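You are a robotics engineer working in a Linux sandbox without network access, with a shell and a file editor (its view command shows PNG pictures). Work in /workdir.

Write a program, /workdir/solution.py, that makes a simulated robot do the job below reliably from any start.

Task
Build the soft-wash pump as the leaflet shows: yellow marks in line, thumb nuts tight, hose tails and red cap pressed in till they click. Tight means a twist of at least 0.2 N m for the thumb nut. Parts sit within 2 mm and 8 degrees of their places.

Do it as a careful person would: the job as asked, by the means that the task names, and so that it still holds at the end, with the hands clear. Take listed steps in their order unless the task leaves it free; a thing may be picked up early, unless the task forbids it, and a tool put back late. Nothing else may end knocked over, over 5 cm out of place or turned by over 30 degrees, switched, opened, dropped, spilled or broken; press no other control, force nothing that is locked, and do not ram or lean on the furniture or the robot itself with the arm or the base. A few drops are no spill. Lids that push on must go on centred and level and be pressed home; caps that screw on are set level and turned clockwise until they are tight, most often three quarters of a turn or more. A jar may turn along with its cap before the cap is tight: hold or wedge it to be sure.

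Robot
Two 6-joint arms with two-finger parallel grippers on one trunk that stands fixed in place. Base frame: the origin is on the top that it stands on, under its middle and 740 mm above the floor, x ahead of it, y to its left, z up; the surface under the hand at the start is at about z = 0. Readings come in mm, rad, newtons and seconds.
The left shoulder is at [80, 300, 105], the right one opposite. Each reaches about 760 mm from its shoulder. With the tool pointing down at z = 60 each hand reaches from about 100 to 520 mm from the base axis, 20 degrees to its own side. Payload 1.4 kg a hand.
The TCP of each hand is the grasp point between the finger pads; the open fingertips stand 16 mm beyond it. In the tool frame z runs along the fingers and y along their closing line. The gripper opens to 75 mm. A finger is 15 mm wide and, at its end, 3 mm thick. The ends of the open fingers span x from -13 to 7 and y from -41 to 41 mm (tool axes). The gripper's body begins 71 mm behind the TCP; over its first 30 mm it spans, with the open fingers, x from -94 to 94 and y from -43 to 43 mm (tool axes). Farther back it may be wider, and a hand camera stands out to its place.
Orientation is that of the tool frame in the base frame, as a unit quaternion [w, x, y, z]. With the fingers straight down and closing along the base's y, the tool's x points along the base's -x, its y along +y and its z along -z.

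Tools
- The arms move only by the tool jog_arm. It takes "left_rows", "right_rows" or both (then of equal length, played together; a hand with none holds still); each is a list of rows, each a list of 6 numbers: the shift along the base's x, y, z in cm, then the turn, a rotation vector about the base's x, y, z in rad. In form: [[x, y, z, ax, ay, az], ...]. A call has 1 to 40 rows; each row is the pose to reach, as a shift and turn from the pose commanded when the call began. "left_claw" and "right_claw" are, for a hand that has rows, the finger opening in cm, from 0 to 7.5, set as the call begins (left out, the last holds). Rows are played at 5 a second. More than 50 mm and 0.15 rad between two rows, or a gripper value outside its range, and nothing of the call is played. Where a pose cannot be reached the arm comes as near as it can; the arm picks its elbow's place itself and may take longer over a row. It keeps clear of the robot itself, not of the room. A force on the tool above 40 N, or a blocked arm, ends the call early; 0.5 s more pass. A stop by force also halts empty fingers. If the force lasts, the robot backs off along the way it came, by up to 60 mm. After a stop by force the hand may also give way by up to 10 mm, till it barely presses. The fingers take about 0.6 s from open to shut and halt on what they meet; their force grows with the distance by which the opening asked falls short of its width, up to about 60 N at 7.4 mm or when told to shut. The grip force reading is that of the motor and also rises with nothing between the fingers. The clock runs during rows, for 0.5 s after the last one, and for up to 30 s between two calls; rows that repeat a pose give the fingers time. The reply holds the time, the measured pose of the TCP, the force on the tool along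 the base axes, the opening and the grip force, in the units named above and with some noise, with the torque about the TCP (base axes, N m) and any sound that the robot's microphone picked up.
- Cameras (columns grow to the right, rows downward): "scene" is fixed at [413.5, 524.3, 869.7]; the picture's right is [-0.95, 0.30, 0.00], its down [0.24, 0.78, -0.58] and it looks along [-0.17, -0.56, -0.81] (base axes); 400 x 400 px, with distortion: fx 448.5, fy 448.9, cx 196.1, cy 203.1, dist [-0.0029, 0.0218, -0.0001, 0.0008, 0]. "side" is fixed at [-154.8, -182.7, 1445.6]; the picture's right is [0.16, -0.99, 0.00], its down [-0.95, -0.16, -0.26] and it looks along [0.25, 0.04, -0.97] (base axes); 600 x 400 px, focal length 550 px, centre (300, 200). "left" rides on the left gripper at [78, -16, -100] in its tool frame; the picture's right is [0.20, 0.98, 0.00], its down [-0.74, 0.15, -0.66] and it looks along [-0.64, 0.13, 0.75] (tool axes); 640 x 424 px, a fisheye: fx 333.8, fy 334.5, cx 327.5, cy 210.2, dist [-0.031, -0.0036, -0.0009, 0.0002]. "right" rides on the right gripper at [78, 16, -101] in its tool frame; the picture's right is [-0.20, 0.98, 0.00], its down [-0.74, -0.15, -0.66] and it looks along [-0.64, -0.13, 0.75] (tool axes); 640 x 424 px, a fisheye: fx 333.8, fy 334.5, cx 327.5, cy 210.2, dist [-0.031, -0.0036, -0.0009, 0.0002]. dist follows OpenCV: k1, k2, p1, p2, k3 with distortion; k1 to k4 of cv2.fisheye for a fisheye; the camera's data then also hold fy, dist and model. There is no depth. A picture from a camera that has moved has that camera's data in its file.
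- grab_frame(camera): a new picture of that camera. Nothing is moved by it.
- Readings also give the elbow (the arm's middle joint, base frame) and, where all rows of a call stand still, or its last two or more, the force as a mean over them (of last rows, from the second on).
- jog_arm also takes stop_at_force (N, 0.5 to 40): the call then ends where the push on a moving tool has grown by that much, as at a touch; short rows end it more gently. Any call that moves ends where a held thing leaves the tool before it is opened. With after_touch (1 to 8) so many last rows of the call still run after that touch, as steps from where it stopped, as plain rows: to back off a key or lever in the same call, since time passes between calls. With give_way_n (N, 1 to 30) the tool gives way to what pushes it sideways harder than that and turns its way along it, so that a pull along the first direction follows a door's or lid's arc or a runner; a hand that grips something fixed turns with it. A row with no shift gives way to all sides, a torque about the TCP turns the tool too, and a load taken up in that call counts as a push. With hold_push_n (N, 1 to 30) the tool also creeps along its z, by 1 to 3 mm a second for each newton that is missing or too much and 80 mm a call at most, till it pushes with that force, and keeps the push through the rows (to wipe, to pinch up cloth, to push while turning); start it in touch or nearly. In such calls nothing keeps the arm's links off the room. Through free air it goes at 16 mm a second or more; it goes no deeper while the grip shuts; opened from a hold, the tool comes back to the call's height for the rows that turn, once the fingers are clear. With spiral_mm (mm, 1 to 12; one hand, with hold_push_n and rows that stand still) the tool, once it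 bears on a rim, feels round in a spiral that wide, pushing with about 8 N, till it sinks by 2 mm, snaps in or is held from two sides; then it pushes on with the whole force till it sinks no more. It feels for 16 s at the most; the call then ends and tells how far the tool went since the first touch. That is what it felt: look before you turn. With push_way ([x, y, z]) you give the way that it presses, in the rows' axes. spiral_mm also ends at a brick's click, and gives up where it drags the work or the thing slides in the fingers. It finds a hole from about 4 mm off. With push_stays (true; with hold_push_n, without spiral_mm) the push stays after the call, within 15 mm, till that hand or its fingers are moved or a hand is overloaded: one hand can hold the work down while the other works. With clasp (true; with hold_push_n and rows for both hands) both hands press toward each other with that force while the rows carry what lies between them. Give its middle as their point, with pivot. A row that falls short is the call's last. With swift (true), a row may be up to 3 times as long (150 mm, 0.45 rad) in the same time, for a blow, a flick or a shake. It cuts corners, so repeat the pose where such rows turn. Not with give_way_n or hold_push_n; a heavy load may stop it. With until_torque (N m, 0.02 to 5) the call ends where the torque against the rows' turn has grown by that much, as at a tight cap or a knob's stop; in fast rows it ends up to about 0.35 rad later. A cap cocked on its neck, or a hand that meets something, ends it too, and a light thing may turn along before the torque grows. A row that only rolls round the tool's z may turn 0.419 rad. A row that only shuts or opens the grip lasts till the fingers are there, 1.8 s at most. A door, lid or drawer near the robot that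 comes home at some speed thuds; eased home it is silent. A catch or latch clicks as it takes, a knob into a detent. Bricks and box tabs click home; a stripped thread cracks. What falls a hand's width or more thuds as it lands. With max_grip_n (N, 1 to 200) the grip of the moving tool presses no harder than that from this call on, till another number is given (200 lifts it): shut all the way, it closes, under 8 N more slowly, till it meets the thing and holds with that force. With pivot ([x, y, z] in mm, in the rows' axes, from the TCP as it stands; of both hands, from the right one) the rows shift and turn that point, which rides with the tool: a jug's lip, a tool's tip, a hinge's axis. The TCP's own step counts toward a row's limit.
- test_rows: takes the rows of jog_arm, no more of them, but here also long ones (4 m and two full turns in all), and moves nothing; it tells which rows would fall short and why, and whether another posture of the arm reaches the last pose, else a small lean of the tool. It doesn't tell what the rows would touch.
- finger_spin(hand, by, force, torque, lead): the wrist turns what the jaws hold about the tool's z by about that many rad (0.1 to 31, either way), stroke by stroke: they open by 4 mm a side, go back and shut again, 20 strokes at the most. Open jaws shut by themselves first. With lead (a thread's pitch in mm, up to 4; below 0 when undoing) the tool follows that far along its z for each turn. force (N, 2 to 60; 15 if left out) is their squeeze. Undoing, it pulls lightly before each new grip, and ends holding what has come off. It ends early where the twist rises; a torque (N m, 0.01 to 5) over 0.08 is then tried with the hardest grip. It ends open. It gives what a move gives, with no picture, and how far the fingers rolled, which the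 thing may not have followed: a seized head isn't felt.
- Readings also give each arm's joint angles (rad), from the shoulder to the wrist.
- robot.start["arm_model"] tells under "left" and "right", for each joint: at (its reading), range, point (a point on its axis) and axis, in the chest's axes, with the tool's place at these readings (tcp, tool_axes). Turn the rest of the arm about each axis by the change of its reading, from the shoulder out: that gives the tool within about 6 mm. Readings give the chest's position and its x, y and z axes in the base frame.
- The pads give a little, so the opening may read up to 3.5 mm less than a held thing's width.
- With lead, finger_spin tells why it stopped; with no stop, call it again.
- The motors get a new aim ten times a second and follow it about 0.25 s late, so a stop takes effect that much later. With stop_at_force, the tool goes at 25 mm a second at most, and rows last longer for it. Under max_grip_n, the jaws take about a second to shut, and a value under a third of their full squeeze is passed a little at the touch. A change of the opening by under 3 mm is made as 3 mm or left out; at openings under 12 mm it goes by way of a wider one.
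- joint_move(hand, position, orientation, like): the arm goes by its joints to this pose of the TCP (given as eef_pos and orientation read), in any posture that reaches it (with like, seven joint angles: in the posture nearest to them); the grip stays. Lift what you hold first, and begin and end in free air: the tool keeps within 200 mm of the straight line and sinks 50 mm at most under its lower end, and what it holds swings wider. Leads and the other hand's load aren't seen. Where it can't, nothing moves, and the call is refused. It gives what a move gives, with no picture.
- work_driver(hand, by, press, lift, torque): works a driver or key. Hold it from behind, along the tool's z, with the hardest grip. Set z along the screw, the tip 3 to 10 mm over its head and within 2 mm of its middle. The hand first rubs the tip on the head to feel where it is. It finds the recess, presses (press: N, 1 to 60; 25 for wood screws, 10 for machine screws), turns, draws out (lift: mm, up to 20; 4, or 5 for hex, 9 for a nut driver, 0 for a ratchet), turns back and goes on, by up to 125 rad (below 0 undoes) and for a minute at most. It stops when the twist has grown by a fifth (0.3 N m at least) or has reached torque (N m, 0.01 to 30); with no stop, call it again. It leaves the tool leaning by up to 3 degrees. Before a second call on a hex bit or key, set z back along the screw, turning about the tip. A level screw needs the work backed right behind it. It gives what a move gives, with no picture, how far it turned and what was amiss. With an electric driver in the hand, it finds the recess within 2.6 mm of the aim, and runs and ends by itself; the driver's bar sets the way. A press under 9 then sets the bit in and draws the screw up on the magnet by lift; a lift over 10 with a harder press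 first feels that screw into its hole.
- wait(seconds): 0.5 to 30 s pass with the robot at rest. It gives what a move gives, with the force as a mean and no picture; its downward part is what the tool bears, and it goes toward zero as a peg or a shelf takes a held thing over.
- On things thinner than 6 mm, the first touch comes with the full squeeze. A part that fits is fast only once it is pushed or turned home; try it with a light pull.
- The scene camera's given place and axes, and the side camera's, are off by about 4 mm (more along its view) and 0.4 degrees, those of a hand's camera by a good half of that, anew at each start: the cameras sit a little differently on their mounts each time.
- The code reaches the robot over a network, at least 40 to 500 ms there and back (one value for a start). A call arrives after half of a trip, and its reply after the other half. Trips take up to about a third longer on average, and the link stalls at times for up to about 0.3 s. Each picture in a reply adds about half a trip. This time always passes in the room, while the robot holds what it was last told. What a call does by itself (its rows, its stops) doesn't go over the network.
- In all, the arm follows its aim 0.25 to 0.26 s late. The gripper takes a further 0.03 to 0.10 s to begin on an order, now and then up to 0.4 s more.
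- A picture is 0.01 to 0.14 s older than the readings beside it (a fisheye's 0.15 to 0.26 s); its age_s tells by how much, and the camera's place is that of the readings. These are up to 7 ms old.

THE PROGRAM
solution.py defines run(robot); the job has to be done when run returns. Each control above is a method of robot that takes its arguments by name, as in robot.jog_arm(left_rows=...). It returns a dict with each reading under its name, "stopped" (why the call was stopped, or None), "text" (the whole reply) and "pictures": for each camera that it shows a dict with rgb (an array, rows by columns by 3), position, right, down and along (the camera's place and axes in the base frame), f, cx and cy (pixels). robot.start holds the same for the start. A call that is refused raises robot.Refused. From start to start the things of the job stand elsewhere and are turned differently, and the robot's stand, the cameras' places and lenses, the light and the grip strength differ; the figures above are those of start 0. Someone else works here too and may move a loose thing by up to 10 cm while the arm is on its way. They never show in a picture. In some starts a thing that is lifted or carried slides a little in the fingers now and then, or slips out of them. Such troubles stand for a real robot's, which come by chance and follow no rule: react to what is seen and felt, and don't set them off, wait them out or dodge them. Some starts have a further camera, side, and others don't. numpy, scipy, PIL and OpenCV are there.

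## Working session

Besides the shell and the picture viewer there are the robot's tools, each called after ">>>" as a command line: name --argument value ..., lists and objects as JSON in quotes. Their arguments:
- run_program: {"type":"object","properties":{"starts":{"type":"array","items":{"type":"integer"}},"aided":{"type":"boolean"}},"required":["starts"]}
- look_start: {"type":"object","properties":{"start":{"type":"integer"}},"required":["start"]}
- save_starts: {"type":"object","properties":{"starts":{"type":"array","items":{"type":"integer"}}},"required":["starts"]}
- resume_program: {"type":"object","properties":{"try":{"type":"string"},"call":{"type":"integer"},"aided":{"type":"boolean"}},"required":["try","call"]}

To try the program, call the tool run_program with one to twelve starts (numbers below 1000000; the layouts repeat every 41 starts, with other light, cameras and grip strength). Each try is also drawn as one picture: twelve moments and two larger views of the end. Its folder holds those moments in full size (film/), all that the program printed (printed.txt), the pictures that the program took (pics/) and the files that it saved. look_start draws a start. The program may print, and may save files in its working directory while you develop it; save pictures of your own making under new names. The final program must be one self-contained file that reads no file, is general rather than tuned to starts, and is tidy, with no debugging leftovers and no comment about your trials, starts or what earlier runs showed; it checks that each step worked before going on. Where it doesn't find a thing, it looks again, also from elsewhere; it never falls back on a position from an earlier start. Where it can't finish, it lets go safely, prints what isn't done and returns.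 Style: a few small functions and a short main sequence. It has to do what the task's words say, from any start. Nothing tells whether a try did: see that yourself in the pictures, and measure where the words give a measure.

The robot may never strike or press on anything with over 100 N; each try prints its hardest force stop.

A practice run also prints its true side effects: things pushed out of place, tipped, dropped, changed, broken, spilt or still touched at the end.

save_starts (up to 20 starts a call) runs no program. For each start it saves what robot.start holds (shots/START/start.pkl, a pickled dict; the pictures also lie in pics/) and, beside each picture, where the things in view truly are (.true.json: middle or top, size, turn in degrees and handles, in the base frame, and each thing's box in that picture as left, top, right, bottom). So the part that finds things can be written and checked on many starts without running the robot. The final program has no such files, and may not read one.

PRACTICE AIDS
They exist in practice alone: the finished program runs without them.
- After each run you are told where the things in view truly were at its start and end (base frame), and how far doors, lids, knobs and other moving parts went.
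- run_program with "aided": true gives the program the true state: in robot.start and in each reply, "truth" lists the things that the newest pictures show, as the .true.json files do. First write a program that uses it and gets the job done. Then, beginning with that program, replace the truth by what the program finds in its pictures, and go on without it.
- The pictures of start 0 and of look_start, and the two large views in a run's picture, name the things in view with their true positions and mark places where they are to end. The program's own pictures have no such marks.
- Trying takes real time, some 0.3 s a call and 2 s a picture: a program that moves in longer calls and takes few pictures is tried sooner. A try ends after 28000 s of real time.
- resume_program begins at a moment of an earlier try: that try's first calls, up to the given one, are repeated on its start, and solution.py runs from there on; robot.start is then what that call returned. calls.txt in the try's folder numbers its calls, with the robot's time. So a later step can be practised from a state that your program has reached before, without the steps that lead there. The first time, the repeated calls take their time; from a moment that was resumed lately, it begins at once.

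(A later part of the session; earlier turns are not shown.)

View /workdir/v/a.png

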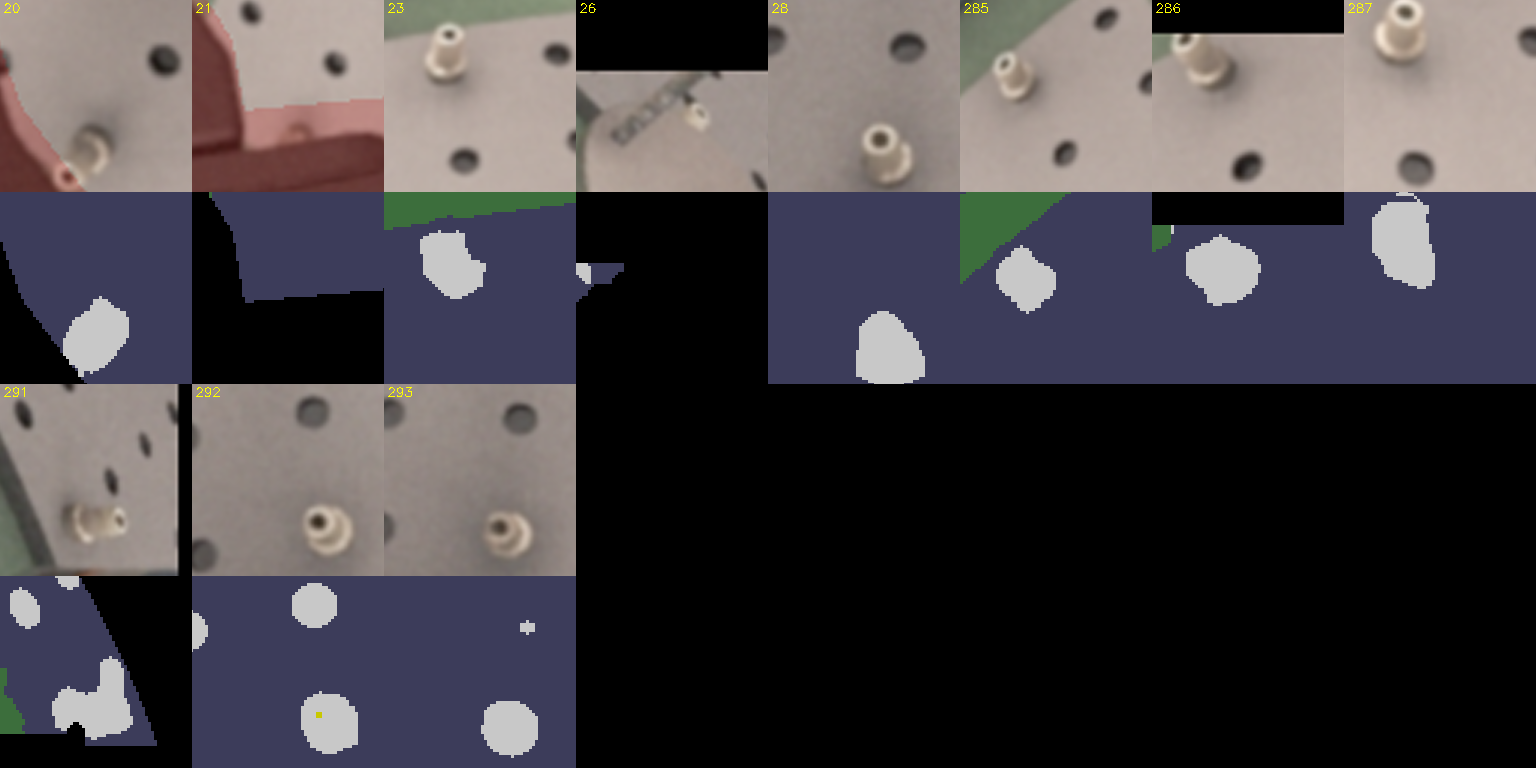

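```bash
cd /workdir && wc -l src/*.py && cat mk.sh && cat src/o_nuts.py src/z_main.py
```

```text
    95 src/a_base.py
   146 src/b_shapes.py
   153 src/c_vision.py
    70 src/d_chain.py
   225 src/e_arm.py
   122 src/f_scene.py
    91 src/g_moves.py
    96 src/h_calibration.py
   118 src/i_colour.py
   195 src/j_identify.py
    34 src/k_seats.py
    79 src/k_survey.py
   164 src/l_grasps.py
   143 src/m_handling.py
   245 src/n_seating.py
    63 src/o_nuts.py
    62 src/p_pressing.py
    69 src/z_main.py
  2170 total
#!/bin/bash
# mk.sh [test file] [checkpoint]: development build
cd /workdir; cat src/[a-y]_*.py aid.py ${1:-src/z_main.py} dbg.py > solution.py
if [ -n "$2" ]; then echo "SAVED = _zl.decompress(_b64.b64decode('$(python3 -c "import sys,zlib,base64;print(base64.b64encode(zlib.compress(open('$2','rb').read())).decode())")'))" >> solution.py
python3 -c "
import pickle,pickletools
for op,a,_ in pickletools.genops(open('$2','rb').read()):
    if op.name.startswith('BININT'): print('resume at call',a); break"
else echo "SAVED = None" >> solution.py; fi
python3 -m py_compile solution.py


# ---------------------------------------------------------------- screwing the nuts down

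NUT_PITCH, NUT_TRAVEL = 1.0, 6.0
FREE_TWIST = 0.12  # the most that the joints' friction shows while the nut runs free, in N m


def clockwise_run(costs):
    """The sides, in clockwise order, of the longest run on which the hand is well free."""
    free = np.r_[False, np.tile(costs[::-1] < 3, 2), False]
    runs = np.flatnonzero(np.diff(free)).reshape(-1, 2)
    first, end = max(runs, key=np.diff, default=(0, 0))
    return (SIDES - 1 - np.arange(first, min(end, first + SIDES))) % SIDES


def plan_strokes(scene, nut):
    """The arm, and the grasps through which it turns the nut farthest in one stroke."""
    grasps, hold_costs = grasps_of("nut")
    costs = grasp_costs(scene, "nut", nut, [PICK_SLACK] * 2, 25, scene.bodies())
    options = [(arm, grasps[style], clockwise_run(cost), hold_costs[style])
               for arm, styles in zip(scene.arms, costs) for style, cost in enumerate(styles)]
    arm, sides, run, _ = max(options, key=lambda option: len(option[2]) - 1.5 * option[3])
    if len(run) < 4:
        raise Trouble("the hands have no room to turn the nut")
    return arm, sides[run]


def stroke(arm, nut, grasps):
    """Grips the nut, turns it clockwise, opens and swings back; gives the twist at the end of the turn, or None."""
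    path = arm.solve(nut @ grasps)
    path = np.vstack([path[0]] + [arm.stretch(a, b) for a, b in zip(path[:-1:2], path[2::2])])
    turned_all = arm.play([path[0]] * 4 + [*path, path[-1], path[-1]], **{arm.name + "_claw": 0})
    twist, gap = arm.reply[arm.name + "_moment"][2], arm.gap
    note(None, 'stroke', len(path), twist, gap, arm.force)
    arm.play([arm.aim] * 4 + [*path[::-1], path[0]], **{arm.name + "_claw": (HOLDS["nut"].width + PICK_SLACK) / 10})
    return twist if turned_all and abs(gap - HOLDS["nut"].width) < 4 else None


def tighten(scene, seat):
    """Screws down the nut that stands on its stud, till it resists so much that the fingers slide on it."""
    home = seat._replace(frame=shifted(seat.frame, -UP * NUT_TRAVEL))
    arm, grasps = plan_strokes(scene, scene.motor.frame @ home.frame)
    grasps = grasps[:(len(grasps) - 1) // 2 * 2 + 1]
    note(None, 'strokes', arm.name, len(grasps), np.arctan2(-grasps[0][2, 0], -grasps[0][2, 2]), grasps[0][:3, 3])
    take_turn(scene, arm, HOLDS["nut"].width + PICK_SLACK)
    shot = look_from(scene, arm, arm.solve(shifted(scene.motor.frame @ seat.frame @ grasps[0], UP * 25)))
    nut = sight_pump(scene, shot).frame @ seat.frame
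    arm.glide(nut @ grasps[0])
    arm.settle()
    twists, tight = [], False
    for sunk in np.arange(0, 1.5 * NUT_TRAVEL, NUT_PITCH * (len(grasps) - 1) / SIDES):
        twists.append(stroke(arm, shifted(nut, -UP * min(NUT_TRAVEL, sunk)), grasps))
        if twists[-1] is None:
            break
        tight = len(twists) > 2 and min(twists[-3:]) > min(np.median(twists), FREE_TWIST) + 0.1
        if tight:
            break
    if tight: probe_torque(arm, shifted(nut, -UP * NUT_TRAVEL), grasps, (0.3, 0.42, 0.55)[scene.done % 3])
    arm.glide(shifted(arm.tool(arm.aim), UP * 30))
    scene.built[-1] = (SHAPES["nut"], home.frame)
    if height_over_seat(scene, [arm], home, 1.5) > 1.5 or not tight:
        raise Trouble("the nut did not get tight")


# ---------------------------------------------------------------- the job

TRIES = 10


def prepare(scene):
    """Finds the motor, learns the arms' errors by it, and finds the parts."""
    find_motor(scene)
    for arm in scene.arms:
        learn_errors(scene, arm)
    for _ in range(2):
        if missing(scene):
            look_over_bench(scene)


def free_hands(scene):
    """Lifts both hands clear and puts down what they hold."""
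    for arm in scene.arms:
        if arm.held is not None:
            arm.glide(shifted(arm.tool(), UP * 20))
            put_down(scene, arm)
        arm.sweep(lifted(scene, arm, arm.aim))


def add_part(scene, seat):
    """Takes a step of the leaflet on from where it stands."""
    if len(scene.built) == scene.done + 1:
        mount(scene, seat)
    if seat.kind == "nut":
        tighten(scene, seat)
    elif seat.kind in LEDGES:
        press_home(scene, seat)


def persist(scene, seat):
    """Does a step, and begins it anew with free hands for as long as it fails."""
    for attempt in range(TRIES):
        try:
            if attempt:
                free_hands(scene)
            return add_part(scene, seat)
        except (Trouble, scene.robot.Refused) as trouble:
            note(None, 'TROUBLE', trouble)
            print(f"Trying again: {trouble}")
    raise Trouble(f"the {seat.kind} failed too often")


def build(scene):
    for seat in STEPS[scene.done:]:
        persist(scene, seat)
        scene.done += 1
        checkpoint(scene, scene.done)


def run(robot):
    scene = restore(robot, SAVED) if SAVED else Scene(robot)
    try:
        if not SAVED: prepare(scene); checkpoint(scene, 0)
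        build(scene)
        print("The pump is built.")
    except (Trouble, robot.Refused) as trouble:
        print(f"Stopped, as {trouble}. Not done:", ", ".join(seat.kind for seat in STEPS[scene.done:]))
    if scene.motor is not None:
        with contextlib.suppress(Trouble, robot.Refused):
            free_hands(scene)
            for arm in scene.arms:
                park(scene, arm)
```

```bash
cd /workdir && cat src/j_identify.py src/k_survey.py
```

```text
# ---------------------------------------------------------------- telling the parts and their poses

RESTING = [6, 6, 2.5, 0.02, 0.02, 0.3]
ALONE = np.eye(4)


def silhouette(shot, shape, frame):
    """The corner and the mask of the patch of a picture that the body covers."""
    circle = np.array([polar(1, a) for a in np.linspace(0, 2 * np.pi, 16, endpoint=False)])
    rims = np.array([[(x, y, z) + r * circle for z in (low, high)] for x, y, low, high, r in shape.solids])
    pixels = shot.project(apply(frame, rims.reshape(-1, 3))).reshape(len(rims), -1, 2)
    corner = np.floor(pixels.min((0, 1))).astype(int) - 3
    mask = np.zeros(np.ceil(pixels.max((0, 1)) - corner + 4).astype(int)[::-1], np.uint8)
    for points in pixels:
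        cv2.fillConvexPoly(mask, cv2.convexHull(((points - corner) * 8).round().astype(np.int32)), 1, shift=3)
    return corner, mask


def patch(image, corner, size, outside=0):
    return cv2.warpAffine(image, np.c_[np.eye(2), -corner], tuple(int(n) for n in size), flags=cv2.INTER_NEAREST,
                          borderValue=outside)


def hues_of(kind, frame):
    """The hues that the part shows. The top of a standing nut may glare white."""
    return [HUES[KINDS[kind].hue]] + [HUES["grey"]] * bool(kind == "nut" and abs(frame[2, 2]) > 0.9)


def evidence(shots, kind, frame):
    """For each pixel of the shots, how much it speaks for this part."""
    worth = np.full(len(HUES) + 1, 0.2, np.float32)
    worth[[HUES["mat"], HUES["tray"], UNKNOWN]] = -1, -0.4, 0
    worth[hues_of(kind, frame)] = 1
    return [worth[shot.hues] for shot in shots]


def explain(shots, thing):
    """Takes the pixels that a known thing covers out of the shots' hues."""
    for shot in shots:
        corner, mask = silhouette(shot, thing.shape, thing.frame)
        shot.hues[patch(cv2.dilate(mask, np.ones((7, 7))), -corner, shot.hues.shape[::-1]) > 0] = UNKNOWN


def slide_over(shots, proofs, shape, frame, reach):
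    """The frame shifted over the bench to where the body covers most of its hue, and that area."""
    steps = np.arange(-reach, reach + 0.1, 1.5)
    shifts = np.stack(np.meshgrid(steps, steps, [0.0]), -1)[:, :, 0]
    middle, total = apply(frame, UP * shape.height / 2), 0
    for shot, proof in zip(shots, proofs):
        corner, mask = silhouette(shot, shape, frame)
        moves = (shot.project(middle + shifts.reshape(-1, 3)) - shot.project(middle)).reshape(shifts.shape[:2] + (2,))
        pad = int(np.abs(moves).max()) + 2
        areas = cv2.matchTemplate(patch(proof, corner - pad, np.array(mask.shape[::-1]) + 2 * pad), mask.astype(np.float32),
                                  cv2.TM_CCORR)
        pixel = np.linalg.norm(middle - shot.frame[:3, 3]) / shot.focal[0]
        total = total + cv2.remap(cv2.dilate(areas, np.ones((3, 3))) + areas, (moves + pad).astype(np.float32), None,
                                  cv2.INTER_LINEAR) * pixel ** 2 / 2
    return shifted(frame, shifts[np.unravel_index(total.argmax(), total.shape)]), total.max() / len(shots)


def fill(shot, kind, frame):
    """The share of the body's known pixels that have its hue."""
    corner, mask = silhouette(shot, COLOURED[kind], frame)
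    inside = patch(shot.hues.astype(np.float32), corner, mask.shape[::-1], UNKNOWN)[mask > 0]
    return np.isin(inside, hues_of(kind, frame)).sum() / max((inside != UNKNOWN).sum(), 0.3 * len(inside))


def fit_resting(shots, kind, frame, others=()):
    """Fits the body in each shot alone, as their poses differ a little; gives the fits and their mean frame."""
    bodies = [(SHAPES[kind], ALONE)]
    fits = []
    for shot in shots:
        start = search_edges(shot, bodies, frame, 5, others, 1)[0]
        fits.append(fit_edges([shot], bodies, start, RESTING, (4, 3, 2, 2), others, frame))
    weights = np.array([(fit.share ** 2 * fit.count + 1e-6) / np.linalg.norm(frame[:3, 3] - shot.frame[:3, 3]) ** 2
                        for shot, fit in zip(shots, fits)])
    step = np.average([between(frame, fit.frame) for fit in fits], 0, weights)
    return fits, twisted(frame, step * (1, 1, 0, 0, 0, 1))


def best_shots(shots, place, count=3):
    """The nearest shots that have the place in plain view."""
    def plain(shot):
        pixels = shot.project(place + np.r_[np.eye(3), -np.eye(3)] * 6)
        return shot.shows(pixels).all() and (shot.hues[tuple(pixels.round().astype(int).T[::-1])] != UNKNOWN).sum() > 3

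    good = filter(plain, shots)
    return sorted(good, key=lambda shot: np.linalg.norm(shot.frame[:3, 3] - place))[:count]


def rest_poses(scene, kind, place):
    """For each way in which the part can rest at the place, its poses. In the rack it may stand in a hole."""
    shape = SHAPES[kind]
    for level in sorted({scene.level(place + polar(12, angle)) for angle in range(6)}):
        for tilt in KINDS[kind].rests:
            yaws = np.arange(16) * np.pi / 8 if 0 < tilt < FLIPPED else [0]
            yield [shape.resting(tilt, yaw, np.r_[place[:2], level]) for yaw in yaws]
        if level == RACK_TOP and len(shape.solids) > 1:
            yield [shape.resting(0, 0, np.r_[place[:2], level - min(shape.solids[0, 3], 11)])]


def judged(shots, kind, frame, others):
    """The part fitted near the frame, with how well it explains the edges and hues of the shots."""
    fits, frame = fit_resting(shots, kind, frame, others)
    thing = Thing(kind, frame)
    thing.edges = np.mean([fit.share for fit in fits])
    thing.fill = np.mean([fill(shot, kind, fit.frame) for shot, fit in zip(shots, fits)])
    thing.merit = thing.edges - max(0, abs(thing.fill - KINDS[kind].share) - 0.15)
    return thing


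def small_part(scene, shots, hue, place, others, expected=None):
    """Of the small parts of this hue, in all their resting poses, the one that is likeliest at the place."""
    guesses = []
    for kind in (kind for kind in KINDS if kind not in PLATES):
        for rank, frames in enumerate(rest_poses(scene, kind, place)):
            if HUES[hue] in hues_of(kind, frames[0]):
                proofs = evidence(shots, kind, frames[0])
                slid = sorted((slide_over(shots, proofs, COLOURED[kind], frame, 15) for frame in frames), key=lambda pair: -pair[1])
                guesses += [(judged(shots, kind, frame, others), area, 0.08 * (rank == 0)) for frame, area in slid[:4]]
    if expected is not None:
        thing = judged(shots, expected.kind, expected.frame, others)
        area = slide_over(shots, evidence(shots, thing.kind, thing.frame), COLOURED[thing.kind], thing.frame, 3)[1]
        guesses.append((thing, area, 0.02 + 0.08 * (abs(lean(thing.frame) - KINDS[thing.kind].rests[0]) < 0.1)))
    most = max(100, *(area for _, area, _ in guesses))
    note(None, 'guesses', *['%s %.0f e%.2f f%.2f a%.0f =%.2f;' % (g.kind, 57.3 * lean(g.frame), g.edges, g.fill, a, g.merit + b + 0.8 * a / most) for g, a, b in sorted(guesses, key=lambda g: -g[0].merit - g[2] - 0.8 * g[1] / most)[:3]])
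    return max(guesses, key=lambda guess: guess[0].merit + 0.8 * guess[1] / most + guess[2])[0]


def turn_plate(shots, kind, frame, others):
    """The plate near the frame, turned so that its holes and bosses lie on those of the shots."""
    yaws = np.arange(0, 2 * np.pi if kind == "cover" else THIRD, np.pi / 45)
    scores = np.zeros(len(yaws))
    for shot, fit in zip(shots, fit_resting(shots, kind, frame, others)[0]):
        for k, yaw in enumerate(yaws):
            _, pixels, normals = shot.outline([(SHAPES[kind], fit.frame @ standing((0, 0, 0), yaw))], others)
            if len(pixels):
                offsets, strengths = shot.nearest_edges(pixels, normals, 2)
                scores[k] += np.mean(strengths / (strengths + 4) * np.exp(-offsets ** 2 / 2))
    return judged(shots, kind, frame @ standing((0, 0, 0), yaws[scores.argmax()]), others)


def plate_place(shots, kind, middle, reach):
    """Where the top view looks most like this plate, and how much."""
    view, hue = TopView(shots, middle, reach, SHAPES[kind].solids[0, 3]), KINDS[kind].hue
    inside = view.share("mat", 15) if kind == "housing" else view.share(hue, 34)
    return view.peak(view.share(hue, 50, 37) * inside.clip(None, 0.7) / 0.7)


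def hue_peaks(shots, middle, reach):
    """The places in the top view where a small part's hue gathers, with that hue."""
    view = TopView(shots, middle, reach)
    for hue in ("red", "brass", "green", "blue", "grey"):
        scores = view.share(hue, 16 if hue == "red" else 7)
        for _ in range(16):
            place, score = view.peak(scores)
            if score < (0.22 if hue == "red" else 0.35):
                break
            scores[view.near(place, 14)] = 0
            if TopView(shots, place, 6).votes[HUES[hue]].mean() > 0.15 or hue == "red":
                yield hue, place


def read_unexplained(scene, shots, skip=None):
    """Gives the shots the hues of all that is not known."""
    for shot in shots:
        read_hues(scene, shot.placed())
    for thing in scene.loose:
        if thing is not skip:
            explain(shots, thing)


def take_stock(scene, shots, middle=(300, 0), reach=690):
    """Adds the parts that the shots show within reach of the middle and that are not known yet."""
    def accept(thing):
        plain = thing.edges > 0.42 and thing.fill > 0.6 * KINDS[thing.kind].share
        if plain and thing.middle[0] > 30 and not scene.crowds(thing):
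            note(None, 'FOUND', thing.kind, thing.middle, 57.3 * lean(thing.frame), thing.edges, thing.fill)
            scene.loose.append(thing)
            explain(shots, thing)

    read_unexplained(scene, shots)
    for kind in PLATES:
        if not any(shape is SHAPES[kind] for shape, _ in scene.bodies()):
            place, score = plate_place(shots, kind, middle, reach)
            near = best_shots(shots, place)
            if score > 0.6 and near:
                frame = standing(place * (1, 1, 0))
                frame = slide_over(near, evidence(near, kind, frame), SHAPES[kind], frame, 15)[0]
                accept(turn_plate(near, kind, frame, scene.bodies()))
    for hue, place in hue_peaks(shots, middle, reach):
        if best_shots(shots, place):
            accept(small_part(scene, best_shots(shots, place), hue, place, scene.bodies()))


# ---------------------------------------------------------------- finding the parts

def survey(scene, arm, spots, times=2, most=7):
    """Pictures from high up that together show each of the spots so many times."""
    take_turn(scene, arm, 0)
    draw, count = scene.dice.uniform, 400
    flip = scene.dice.choice((-1, 1), count)
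    postures = np.c_[draw(-1, 1.7, count) * arm.side, draw(-0.3, 0.5, count), draw(1.1, 1.8, count),
                     draw(1.2, 1.42, count), flip * draw(0.3, 0.9, count), -flip * draw(1.2, 1.9, count)]
    postures = postures[scene.clearance(arm, postures, 0) > 30]
    lens, covers = arm.shot(), []
    for lens.frame in arm.tool(postures) @ arm.lens():
        away = lens.frame[:3, 3] - spots
        near = (np.linalg.norm(away, axis=1) < 540) & (unit(away)[:, 2] > 0.6)
        covers.append(near & lens.shows(lens.project(spots)) & scene.in_sight(lens.frame[:3, 3], spots, scene.pump()))
    covers, needed, chosen = np.array(covers), np.full(len(spots), float(times)), []
    while len(chosen) < most:
        gain = covers @ needed.clip(0) ** 2 * [all(np.abs(q - postures[k]).max() > 0.25 for k in chosen) for q in postures]
        if gain.max() < 1:
            break
        chosen.append(gain.argmax())
        needed -= covers[chosen[-1]]
    shots = []
    for angles in sorted(postures[chosen], key=lambda q: (q[5] > 0, q[0] * q[5])):
        with contextlib.suppress(Trouble):
            shots.append(look_from(scene, arm, angles))
    return shots


def spots_of(scene, arm):
    """Points on the mat that this arm is the nearer one to, and reaches."""
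    spots = np.array([(x, y, 12.0) for x in range(0, 680, 45) for y in range(-760, 761, 45)])
    keep = (spots[:, 1] * arm.side > -30) & (np.linalg.norm(spots - arm.chain.base, axis=1) < 640)
    keep &= MAT.distance(apply(inv(scene.ground()), spots)) < -60
    return spots[keep & (scene.gaps(spots + 6 * UP, 0.0, []) > 0)]


def missing(scene):
    """The kinds of which fewer parts are known than the pump needs."""
    known = [shape for shape, _ in scene.bodies()]
    return [kind for kind in KINDS if known.count(SHAPES[kind]) < sum(seat.kind == kind for seat in STEPS)]


def look_over_bench(scene):
    """Finds the leaflet and the parts in pictures of the whole bench."""
    shots = [shot for arm in scene.arms[::-1] for shot in survey(scene, arm, spots_of(scene, arm))]
    note(None, 'SURVEY', [shot.n for shot in shots])
    if scene.leaflet is None:
        read_unexplained(scene, shots)
        find_leaflet(scene, shots)
    take_stock(scene, shots)


def look_around(scene, place):
    """Finds the parts near a place."""
    spots = np.array([(x, y, 12.0) for x in range(-120, 121, 30) for y in range(-120, 121, 30)]) + place * (1, 1, 0)
    arm = min(scene.arms, key=lambda arm: np.linalg.norm(place - arm.chain.base))
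    shots = survey(scene, arm, spots, 2, 4)
    note(None, 'AROUND', place, [shot.n for shot in shots])
    take_stock(scene, shots, place, 150)


def seek(scene, kind):
    """A loose part of this kind. What is missing is looked for where it was last seen, then everywhere."""
    if scene.last_seen is not None:
        look_around(scene, scene.last_seen)
        scene.last_seen = None
        if missing(scene):
            look_over_bench(scene)
    for attempt in range(3):
        things = [thing for thing in scene.loose if thing.kind == kind]
        if things:
            return min(things, key=lambda thing: len(thing.tried))
        if attempt:
            scene.loose = []
        look_over_bench(scene)
    raise Trouble(f"no {kind} was found")
```

```bash
cd /workdir && cat src/a_base.py src/b_shapes.py src/e_arm.py
```

```text
"""Builds the soft-wash pump with two soft arms, guided by the hand cameras.

Lengths are in mm, angles in rad. A pose is a 4 x 4 matrix. The frame of a part has its origin in
the middle of the face that goes down in the pump, and z up along its axis.
"""
import contextlib
import copy
import functools
import itertools
from collections import namedtuple

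import cv2
import numpy as np
from scipy.optimize import differential_evolution, least_squares
from scipy.spatial.transform import Rotation

HANDS = ("left", "right")
UP = np.array([0.0, 0.0, 1.0])
TOOL_DOWN = np.diag([-1.0, 1.0, -1.0])
THIRD = 2 * np.pi / 3


# ---------------------------------------------------------------- geometry

def rot(vector):
    return cv2.Rodrigues(np.array(vector, float))[0]


def rotvec(matrix):
    return Rotation.from_matrix(matrix).as_rotvec()


def pose(turn=None, place=(0, 0, 0)):
    out = np.eye(4)
    out[:3, :3] = np.eye(3) if turn is None else turn
    out[:3, 3] = place
    return out


def inv(frame):
    return pose(frame[:3, :3].T, -frame[:3, 3] @ frame[:3, :3])


def apply(frame, points):
    return np.asarray(points, float) @ frame[:3, :3].T + frame[:3, 3]


def shifted(frame, by):
    return pose(frame[:3, :3], frame[:3, 3] + by)


def twisted(frame, twist):
    """The frame shifted by twist[:3] and turned about its own origin by twist[3:]."""
    return pose(rot(twist[3:]) @ frame[:3, :3], frame[:3, 3] + twist[:3])


def between(start, end):
    return np.r_[end[:3, 3] - start[:3, 3], rotvec(end[:3, :3] @ start[:3, :3].T)]


def turned(frame, vector, about):
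    return pose(rot(vector), about) @ shifted(frame, -np.asarray(about, float))


def unit(vector):
    return vector / (np.linalg.norm(vector, axis=-1, keepdims=True) + 1e-12)


def polar(radius, angle, height=0.0):
    return np.array([radius * np.cos(angle), radius * np.sin(angle), height])


def heading(vector):
    return np.arctan2(vector[1], vector[0])


def wrap(angle, period=2 * np.pi):
    return (angle + period / 2) % period - period / 2


def standing(place, yaw=0.0):
    return pose(rot(UP * yaw), place)


def aligned(frame, axis):
    """The frame turned the shortest way about its origin so that its z lies along the axis."""
    cross = np.cross(frame[:3, 2], axis)
    angle = np.arctan2(np.linalg.norm(cross), frame[:3, 2] @ axis)
    way = unit(cross) if np.linalg.norm(cross) > 1e-9 else frame[:3, 0]
    return twisted(frame, np.r_[0, 0, 0, way * angle])


def lean(frame):
    return np.arccos(np.clip(frame[2, 2], -1, 1))


# ---------------------------------------------------------------- the parts

class Shape:
    """A body made of upright cylinders (x, y, low, high, radius) with round holes (x, y, height, radius)."""

    def __init__(self, solids, holes=(), bore=0.0):
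        self.solids = np.array(solids, float)
        self.bore = bore
        self.radius = (np.hypot(*self.solids[:, :2].T) + self.solids[:, 4]).max()
        self.height = self.solids[:, 3].max()
        rims = [(x, y, z, r) for x, y, low, high, r in solids for z in (low, high)] + list(holes)
        points, tangents = [], []
        for x, y, z, r in rims:
            angles = np.linspace(0, 2 * np.pi, int(12 + 2 * r), endpoint=False)
            points += [polar(r, a, z) + (x, y, 0) for a in angles]
            tangents += [polar(1, a + np.pi / 2) for a in angles]
        self.rims, self.tangents = np.array(points), np.array(tangents)

    def edges(self, eye):
        """Points and directions of the rims and of the outline seen from the eye."""
        points, tangents = [self.rims], [self.tangents]
        for x, y, low, high, r in self.solids:
            away = eye[:2] - (x, y)
            spread = np.arccos(min(1.0, r / (np.hypot(*away) + 1e-6)))
            count = int(2 + (high - low) / 2)
            rise = np.outer(low + (high - low) * (np.arange(count) + 0.5) / count, UP)
            for side in (-1, 1):
                points.append(polar(r, heading(away) + side * spread) + (x, y, 0) + rise)
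                tangents.append(np.tile(UP, (count, 1)))
        return np.vstack(points), np.vstack(tangents)

    def hides(self, eye, points, skin=0.35):
        """Which of the points lie behind or inside the body, seen from the eye."""
        x, y, low, high, r = self.solids.T
        way = points - eye
        way[:, 2] = np.where(np.abs(way[:, 2]) < 1e-6, 1e-6, way[:, 2])
        square = (way[:, :2] ** 2).sum(1)[:, None] + 1e-9
        middle = -(way[:, :1] * (eye[0] - x) + way[:, 1:2] * (eye[1] - y)) / square
        miss = ((eye[0] - x) ** 2 + (eye[1] - y) ** 2) / square - middle ** 2
        half = np.sqrt(np.maximum((r - skin) ** 2 / square - miss, 0))
        ends = (low + skin - eye[2]) / way[:, 2:], (high - skin - eye[2]) / way[:, 2:]
        enter = np.maximum(np.maximum(middle - half, np.minimum(*ends)), 0)
        leave = np.minimum(np.minimum(middle + half, np.maximum(*ends)), 1)
        hit = enter < leave
        if self.bore:
            free = np.sqrt(np.maximum((self.bore + skin) ** 2 / square - miss, 0))
            hit &= (enter < middle - free) | (leave > middle + free)
        return hit.any(1)

    def resting(self, tilt, yaw, place):
        """The body's frame when it rests at this tilt with its middle over the place."""
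        turn = rot(UP * yaw) @ rot((0, tilt, 0))
        return pose(turn, place - turn[:, 2] * (1, 1, 0) * self.height / 2 - UP * (self.rims @ turn[2]).min())

    def balls(self, frame):
        """Balls (x, y, z, radius) along the body's rims, placed by the frame."""
        points = apply(frame, self.rims[::6])
        return np.c_[points, np.ones(len(points))]

    def distance(self, points):
        x, y, low, high, r = self.solids.T
        out = np.hypot(points[..., :1] - x, points[..., 1:2] - y)
        out = np.maximum(out - r, self.bore - out) if self.bore else out - r
        over = np.maximum(points[..., 2:] - high, low - points[..., 2:])
        return (np.hypot(np.maximum(out, 0), np.maximum(over, 0)) + np.minimum(np.maximum(out, over), 0)).min(-1)


class Block:
    """A convex body: a box, with further faces (normal, point) cut off."""

    def __init__(self, low, high, *cuts):
        faces = [(e, high) for e in np.eye(3)] + [(-e, low) for e in np.eye(3)] + list(cuts)
        self.normals = unit(np.array([normal for normal, _ in faces], float))
        self.offsets = (self.normals * [point for _, point in faces]).sum(1)

    def distance(self, points):
        return (points @ self.normals.T - self.offsets).max(-1)

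    def hides(self, eye, points, skin=0.0):
        height, rate = self.offsets - skin - self.normals @ eye, (points - eye) @ self.normals.T + 1e-9
        enter = np.where(rate < 0, height / rate, 0).max(1).clip(0)
        return enter < np.where(rate > 0, height / rate, 1).min(1).clip(None, 1)


class Balls:
    """A body made of balls."""

    def __init__(self, centres, radii):
        self.centres, self.radii = centres, radii

    def hides(self, eye, points, skin=0.0):
        away, way = self.centres - eye, points - eye
        along = unit(way) @ away.T
        nearest = along.clip(0, np.linalg.norm(way, axis=1, keepdims=True))
        return ((away ** 2).sum(1) - 2 * along * nearest + nearest ** 2 < (self.radii - skin) ** 2).any(1)


def ring(radius, first, *rest, count=3):
    return [(*polar(radius, first + k * THIRD)[:2], *rest) for k in range(count)]


def stack(*steps):
    """Cylinders on one axis, from (height, radius) pairs going up."""
    tops = np.cumsum([height for height, _ in steps])
    return [(0, 0, top - height, top, radius) for top, (height, radius) in zip(tops, steps)]


STUD_CIRCLE, STUD_TOP = 43.0, 70.0
SHAPES = {
    "motor": Shape([(0, 0, -10.7, 0, 52), (0, 0, 0, 12.5, 4.9)] + ring(STUD_CIRCLE, 0, 0, STUD_TOP, 2.6)),
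    "housing": Shape(stack((20, 52)), ring(STUD_CIRCLE, 0, 20, 3.25) + [(0, 0, 20, 34), (0, 0, 0, 34)], bore=34),
    "diaphragm": Shape(stack((4, 52), (11.6, 7.9)), ring(STUD_CIRCLE, 0, 4, 3.3) + ring(25, THIRD / 2, 4, 5.85)),
    "plate": Shape(stack((20, 52), (10, 10.9)),
                   ring(STUD_CIRCLE, 0, 20, 3.3) + ring(25, THIRD / 2, 20, 6.25) + [(0, 0, 30, 6.4)]),
    "cover": Shape(stack((18, 52), (16, 19), (9, 6.9)) + ring(37, -THIRD / 2, 18, 29.5, 9.8, count=2),
                   ring(STUD_CIRCLE, 0, 18, 3.3) + ring(37, -THIRD / 2, 29.5, 5.65, count=2)),
    "bearing": Shape(stack((12, 16)), [(0, 0, 12, r) for r in (5.3, 8.3, 13.45)], bore=5.3),
    "piston": Shape(stack((6.8, 5.15), (8.8, 8.9)), [(0, 0, 15.6, 5.4)]),
    "inlet": Shape(stack((6, 5.25), (10, 7.7))),
    "outlet": Shape(stack((6, 5.25), (10, 7.7))),
    "nut": Shape(stack((20, 6.0), (12, 12.65)), [(0, 0, 0, 3.2), (0, 0, 32, 3.2)]),
    "tail": Shape(stack((10, 5.2), (11.3, 8.4), (20.7, 5.4)), [(0, 0, 42, 3.2)]),
    "cap": Shape(stack((23.3, 15.6))),
}

# The bearing's steel mirrors the mat: only its face has a hue of its own.
COLOURED = dict(SHAPES, bearing=Shape([(0, 0, 11, 12, 13.5)]))

# For each kind: its hue, the share of it that has that hue, and the tilts at which it rests, the likeliest first.
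Kind = namedtuple("Kind", "hue share rests")
LEVEL, FLIPPED = np.pi / 2, np.pi
KINDS = {
    "housing": Kind("grey", 0.65, [0]),
    "diaphragm": Kind("orange", 0.95, [0]),
    "plate": Kind("grey", 1.0, [0]),
    "cover": Kind("blue", 0.9, [0]),
    "bearing": Kind("red", 0.44, [0]),
    "piston": Kind("grey", 0.95, [0, LEVEL, FLIPPED]),
    "inlet": Kind("green", 0.8, [0, LEVEL, FLIPPED]),
    "outlet": Kind("blue", 0.85, [0, LEVEL, FLIPPED]),
    "nut": Kind("brass", 0.8, [LEVEL, 1.24, 0, FLIPPED]),
    "tail": Kind("grey", 0.95, [1.71, 0]),
    "cap": Kind("red", 0.82, [0, LEVEL]),
}
PLATES = ("housing", "diaphragm", "plate", "cover")


# ---------------------------------------------------------------- the arms

FINGER = np.array([(16, -3, 2), (-10, -32, 7), (-45, -88, 21), (-54, -100, 24), (-68, -100, 24)], float)
FINGER_EDGE = 7.0


def finger_balls():
    """Balls (x, y, z, radius) that fill a finger, whose sections are (z, least x, thickness)."""
    balls = []
    for z in (14.5, 11, 7, 2, -4, -12, -22, -33, -45, -57):
        least, thick = (np.interp(-z, -FINGER[:, 0], FINGER[:, k]) for k in (1, 2))
        radius = max(1.5, thick / 2)
        balls += [(x, radius, z, radius) for x in np.linspace(least + radius, FINGER_EDGE - radius, 3 if z > 5 else 5)]
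    for z in np.arange(-14, -68, -6.5):
        least, thick = (np.interp(-z, -FINGER[:, 0], FINGER[:, k]) for k in (1, 2))
        balls += [(FINGER_EDGE - 2, 2, z, 2), (FINGER_EDGE - 2, thick - 2, z, 2), (least + 2, 2, z, 2)]
    return np.array(balls)


def finger_blocks():
    blocks = []
    for (front, least, thin), (back, wide, thick) in zip(FINGER[:2], FINGER[1:]):
        blocks.append(Block((wide, 0, back), (FINGER_EDGE, thick, front),
                            ((back - front, 0, least - wide), (least, 0, front)),
                            ((0, front - back, thick - thin), (0, thin, front))))
    return blocks


FINGER_BALLS, FINGER_BLOCKS = finger_balls(), finger_blocks()
BODY_BALLS = np.array([(x, y, -76, 12) for x in np.linspace(-88, -3, 6) for y in (-34, -12, 12, 34)]
                      + [(-44, 0, z, 32) for z in (-105, -135)] + [(-86, 0, -90, 18)]
                      + [(x, 0, -112, 16) for x in (5, 30, 55)], float)


class Arm:
    """An arm's moves and readings, and the errors between these readings and the room."""

    # joint zeros, camera shift and turn, sag of joints 2 to 5, shift and turn of the arm's foot
    SPREAD = np.r_[[0.04] * 6, [2.5] * 3, [0.005] * 3, [0.008] * 4, 8, 8, 3, 0.015, 0.015, 0.003]
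    USUAL = np.r_[np.zeros(12), 0.004, 0.008, 0.003, 0.01, np.zeros(6)]
    SHAKE = np.array([0.8, 1.0, -1.0, 1.0, 1.0, 1.0])
    STIFFNESS = 1000 * np.array([80, 80, 80, 12, 12, 11.0])

    def __init__(self, robot, name):
        self.robot, self.name = robot, name
        self.side = 1 if name == "left" else -1
        self.chain = Chain(robot.start["arm_model"][name], np.array(robot.start["chest position"]))
        self.errors, self.clicks = self.USUAL, 0
        self.take(robot.start)
        self.aim = self.angles
        self.mount = inv(self.chain.forward(self.angles)) @ Shot(robot.start["pictures"][name]).read
        self.held = self.home = self.mat_colour = None

    def take(self, reply):
        turn = Rotation.from_quat(np.roll(reply[self.name + "_orientation"], -1)).as_matrix()
        self.angles = self.chain.inverse(pose(turn, reply[self.name + "_eef_pos"]))
        self.gap = reply[self.name + "_finger_gap"]
        self.force = np.array(reply[self.name + "_wrist_force"])
        self.clicks += any(sound in reply.get("text", "") for sound in ("snap", "click"))
        self.reply = reply

    def slack(self, angles, errors):
        """How far the joints truly are from their readings: their zeros, and their sag under the arm's weight."""
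        turn, places = self.chain.joints(angles)
        hand = places[..., 4, :] + 60 * turn[..., 2]
        pitch = spins(2, angles[..., 0])
        side = pitch @ spins(1, angles[..., 1:4].sum(-1))

        def lever(joint, weight, axis=pitch[..., 1]):
            return (np.cross(weight - places[..., joint, :], -UP) * axis).sum(-1)

        elbow, wrist = places[..., 2, :], places[..., 3, :]
        levers = [(lever(1, hand) + 0.8 * lever(1, wrist) + 0.8 * lever(1, elbow)) / 400,
                  (lever(2, hand) + 0.8 * lever(2, wrist)) / 300, lever(3, hand) / 130, lever(4, hand, side[..., 0]) / 60]
        out = np.zeros(angles.shape) + errors[:6]
        out[..., 1:5] += np.stack(levers, -1) * errors[12:16]
        return out

    def foot(self, errors):
        return turned(pose(None, errors[16:19]), errors[19:22], self.chain.base)

    def tool(self, angles=None, errors=None):
        """Where the tool truly is at these readings."""
        angles = self.angles if angles is None else angles
        errors = self.errors if errors is None else errors
        return self.foot(errors) @ self.chain.forward(angles + self.slack(angles, errors))

    def lens(self, errors=None):
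        return twisted(self.mount, (self.errors if errors is None else errors)[6:12])

    def solve(self, frames):
        """The readings at which the tool truly has these poses."""
        angles = self.chain.inverse(inv(self.foot(self.errors)) @ frames)
        return angles - self.slack(angles, self.errors)

    def within_limits(self, angles):
        return np.clip(angles, *(self.chain.limits + (0.05, -0.05)).T)

    def bend(self, angles, point, force):
        """How far the joints' aim has to lie beyond the angles for a point of the tool to push with the force."""
        places = self.tool(angles + 1e-3 * np.eye(7, 6))[:, :3] @ np.r_[point, 1]
        return (places[:6] - places[6]) @ force / 1e-3 / self.STIFFNESS

    def rows(self, path):
        start = self.chain.forward(self.aim)
        rows = [between(start, frame) * (0.1, 0.1, 0.1, 1, 1, 1) for frame in self.chain.forward(np.array(path))]
        return {self.name + "_rows": np.array(rows).tolist()}

    def may_reach(self, frame):
        """Whether the robot lets the tool come to this pose, which it does not close to its own body."""
        inward = 6 * unit(self.chain.base - frame[:3, 3])
        text = self.robot.test_rows(**self.rows(np.linspace(self.aim, self.solve(shifted(frame, inward)), 5)[1:]))["text"]
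        return "body" not in text or "no clear posture" not in text

    def play(self, path, **options):
        """Plays joint angles as rows; tells whether all of them were played."""
        for first in range(0, len(path), 40):
            part = path[first:first + 40]
            self.take(self.robot.jog_arm(**self.rows(part), **options))
            if self.reply["stopped"] or "out of reach" in self.reply["text"] or "the measured one" in self.reply["text"]:
                self.aim = self.angles
                return False
            self.aim = part[-1]
        return True

    def stretch(self, start, end, pace=1.0):
        """Joint angles from start to end, in steps that one row may take."""
        frames = self.chain.forward(np.linspace(start, end, 9))
        steps = np.abs([between(a, b) for a, b in zip(frames, frames[1:])])
        size = max(np.linalg.norm(steps[:, :3], axis=1).max() / 42, np.linalg.norm(steps[:, 3:], axis=1).max() / 0.135)
        return np.linspace(start, end, int(8 * size / pace) + 2)[1:]

    def sweep(self, *stops, pace=1.0):
        stops = (self.aim,) + stops
        rows = []
        for start, end in zip(stops, stops[1:]):
            if np.abs(end - start).max() > 1e-6:
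                steps = self.stretch(start, end, pace)
                before = steps[-2] if len(steps) > 1 else start
                rows += [0.6 * start + 0.4 * steps[0], *steps[:-1], 0.35 * before + 0.65 * end, end]
        return self.play(rows + [stops[-1]])

    def tremor(self, sizes):
        """Small swings of all joints, to and fro from row to row."""
        return np.outer(np.asarray(sizes) * (-1) ** np.arange(len(sizes)), self.SHAKE)

    def settle(self, size=0.02, count=10):
        """Shakes the joints free of their friction, less and less, so that they come to rest on their aim."""
        done = self.play(self.aim + self.tremor(np.r_[np.linspace(size, 0, count + 1), 0]))
        miss = self.angles - self.aim
        self.aim = self.aim + miss * np.interp(np.abs(miss), (0.002, 0.008), (0.5, 1))
        return done

    def glide(self, frame, step=8.0, shake=0.008, **options):
        """Moves the tool straight to the pose, with a tremor that keeps the joints from sticking."""
        start = self.tool(self.aim)
        twist = between(start, frame)
        count = int(max(np.linalg.norm(twist[:3]) / step, np.linalg.norm(twist[3:]) / 0.08)) + 2
        path = self.solve(np.array([twisted(start, twist * share) for share in np.linspace(0, 1, count + 1)[1:]]))
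        return self.play([*(path + self.tremor([shake] * count)), path[-1]], **options)

    def reach(self, frame, within=1.5):
        """Brings the tool to the pose as exactly as the joints' friction allows."""
        for _ in range(4):
            self.glide(frame, 4)
            note(None, 'miss', between(self.tool(), frame) * DEG)
            if np.linalg.norm(self.tool()[:3, 3] - frame[:3, 3]) < within:
                break
            self.settle(0.014, 6)

    def grip(self, gap, rows=4, **options):
        self.play([self.aim] * rows, **{self.name + "_claw": float(np.clip(gap, 0, 75)) / 10}, **options)

    def shot(self):
        shot = Shot(self.robot.grab_frame(camera=self.name)["pictures"][self.name])
        shot.arm, shot.angles, shot.gap = self, self.angles, self.gap
        shot.frame = self.lens()
        shot.masked = self.own_outline(shot)
        return shot.placed()

    def own_outline(self, shot):
        """The pixels that the hand covers, in a shot whose frame is given in the tool's axes."""
        blocks = [[(x, y, z) for x in (9, -100) for y in (-46, 0, 46) for z in (-65, -110)]]
        for side, sections in itertools.product((-1, 1), zip(FINGER, FINGER[1:])):
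            blocks.append([(x, side * (self.gap / 2 + y), z) for z, least, thick in sections
                           for x in (least, FINGER_EDGE) for y in (0, thick)])
        mask = np.zeros(shot.masked.shape, np.uint8)
        for block in blocks:
            cv2.fillConvexPoly(mask, cv2.convexHull(shot.project(block).round().astype(np.int32)), 1)
        return cv2.dilate(mask, np.ones((7, 7))) > 0

    def fingers(self, gap):
        """The fingers as bodies in the tool's axes."""
        return [(block, pose(np.diag([1, side, 1]), (0, side * gap / 2, 0))) for side in (-1, 1) for block in FINGER_BLOCKS]

    def body(self):
        """The fingers, the hand and the arm as bodies in the room."""
        centres, radii = self.balls(self.angles, self.gap)
        fingers = [(block, self.tool() @ at) for block, at in self.fingers(self.gap + 1)]
        return fingers + [(Balls(centres[radii > 9], radii[radii > 9]), np.eye(4))]

    def load(self):
        return None if self.held is None else self.held.shape.balls(self.held.frame)

    def balls(self, angles, gap, load=None):
        """The middles of balls that fill the hand and the arm at these readings, and their radii."""
        fingers = FINGER_BALLS + (0, gap / 2, 0, 0)
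        hand = np.vstack([fingers, fingers * (1, -1, 1, 1), BODY_BALLS, (88, -18 * self.side, -108, 21)])
        hand = hand if load is None else np.vstack([load, hand])
        turn, places = self.chain.joints(angles + self.slack(angles, self.errors))
        middles = places[..., 6:, :] + hand[:, :3] @ np.swapaxes(turn, -1, -2)
        links = np.r_[np.eye(7)[3:5], np.linspace(np.eye(7)[2], np.eye(7)[3], 5)[:-1]] @ places
        motor = places[..., 4, :] + 64 * unit(np.cross(places[..., 4, :] - places[..., 3, :], spins(2, angles[..., 0])[..., 1]))
        middles = np.concatenate([middles, motor[..., None, :], links], -2)
        return apply(self.foot(self.errors), middles), np.r_[hand[:, 3], 44, 50, 46, [44] * 4]

    def keep_out(self, angles=None):
        """Balls that the other arm has to keep out of."""
        angles = self.aim if angles is None else angles
        centres, radii = self.balls(angles, self.gap, self.load())
        few = (radii > 13) | (np.arange(len(radii)) % 5 == 0)
        upper = np.linspace(*self.chain.joints(angles)[1][1:3], 4)
        return np.r_[centres[few], upper], np.r_[radii[few] + np.where(radii[few] > 40, 40, 25), [95] * 4]
```

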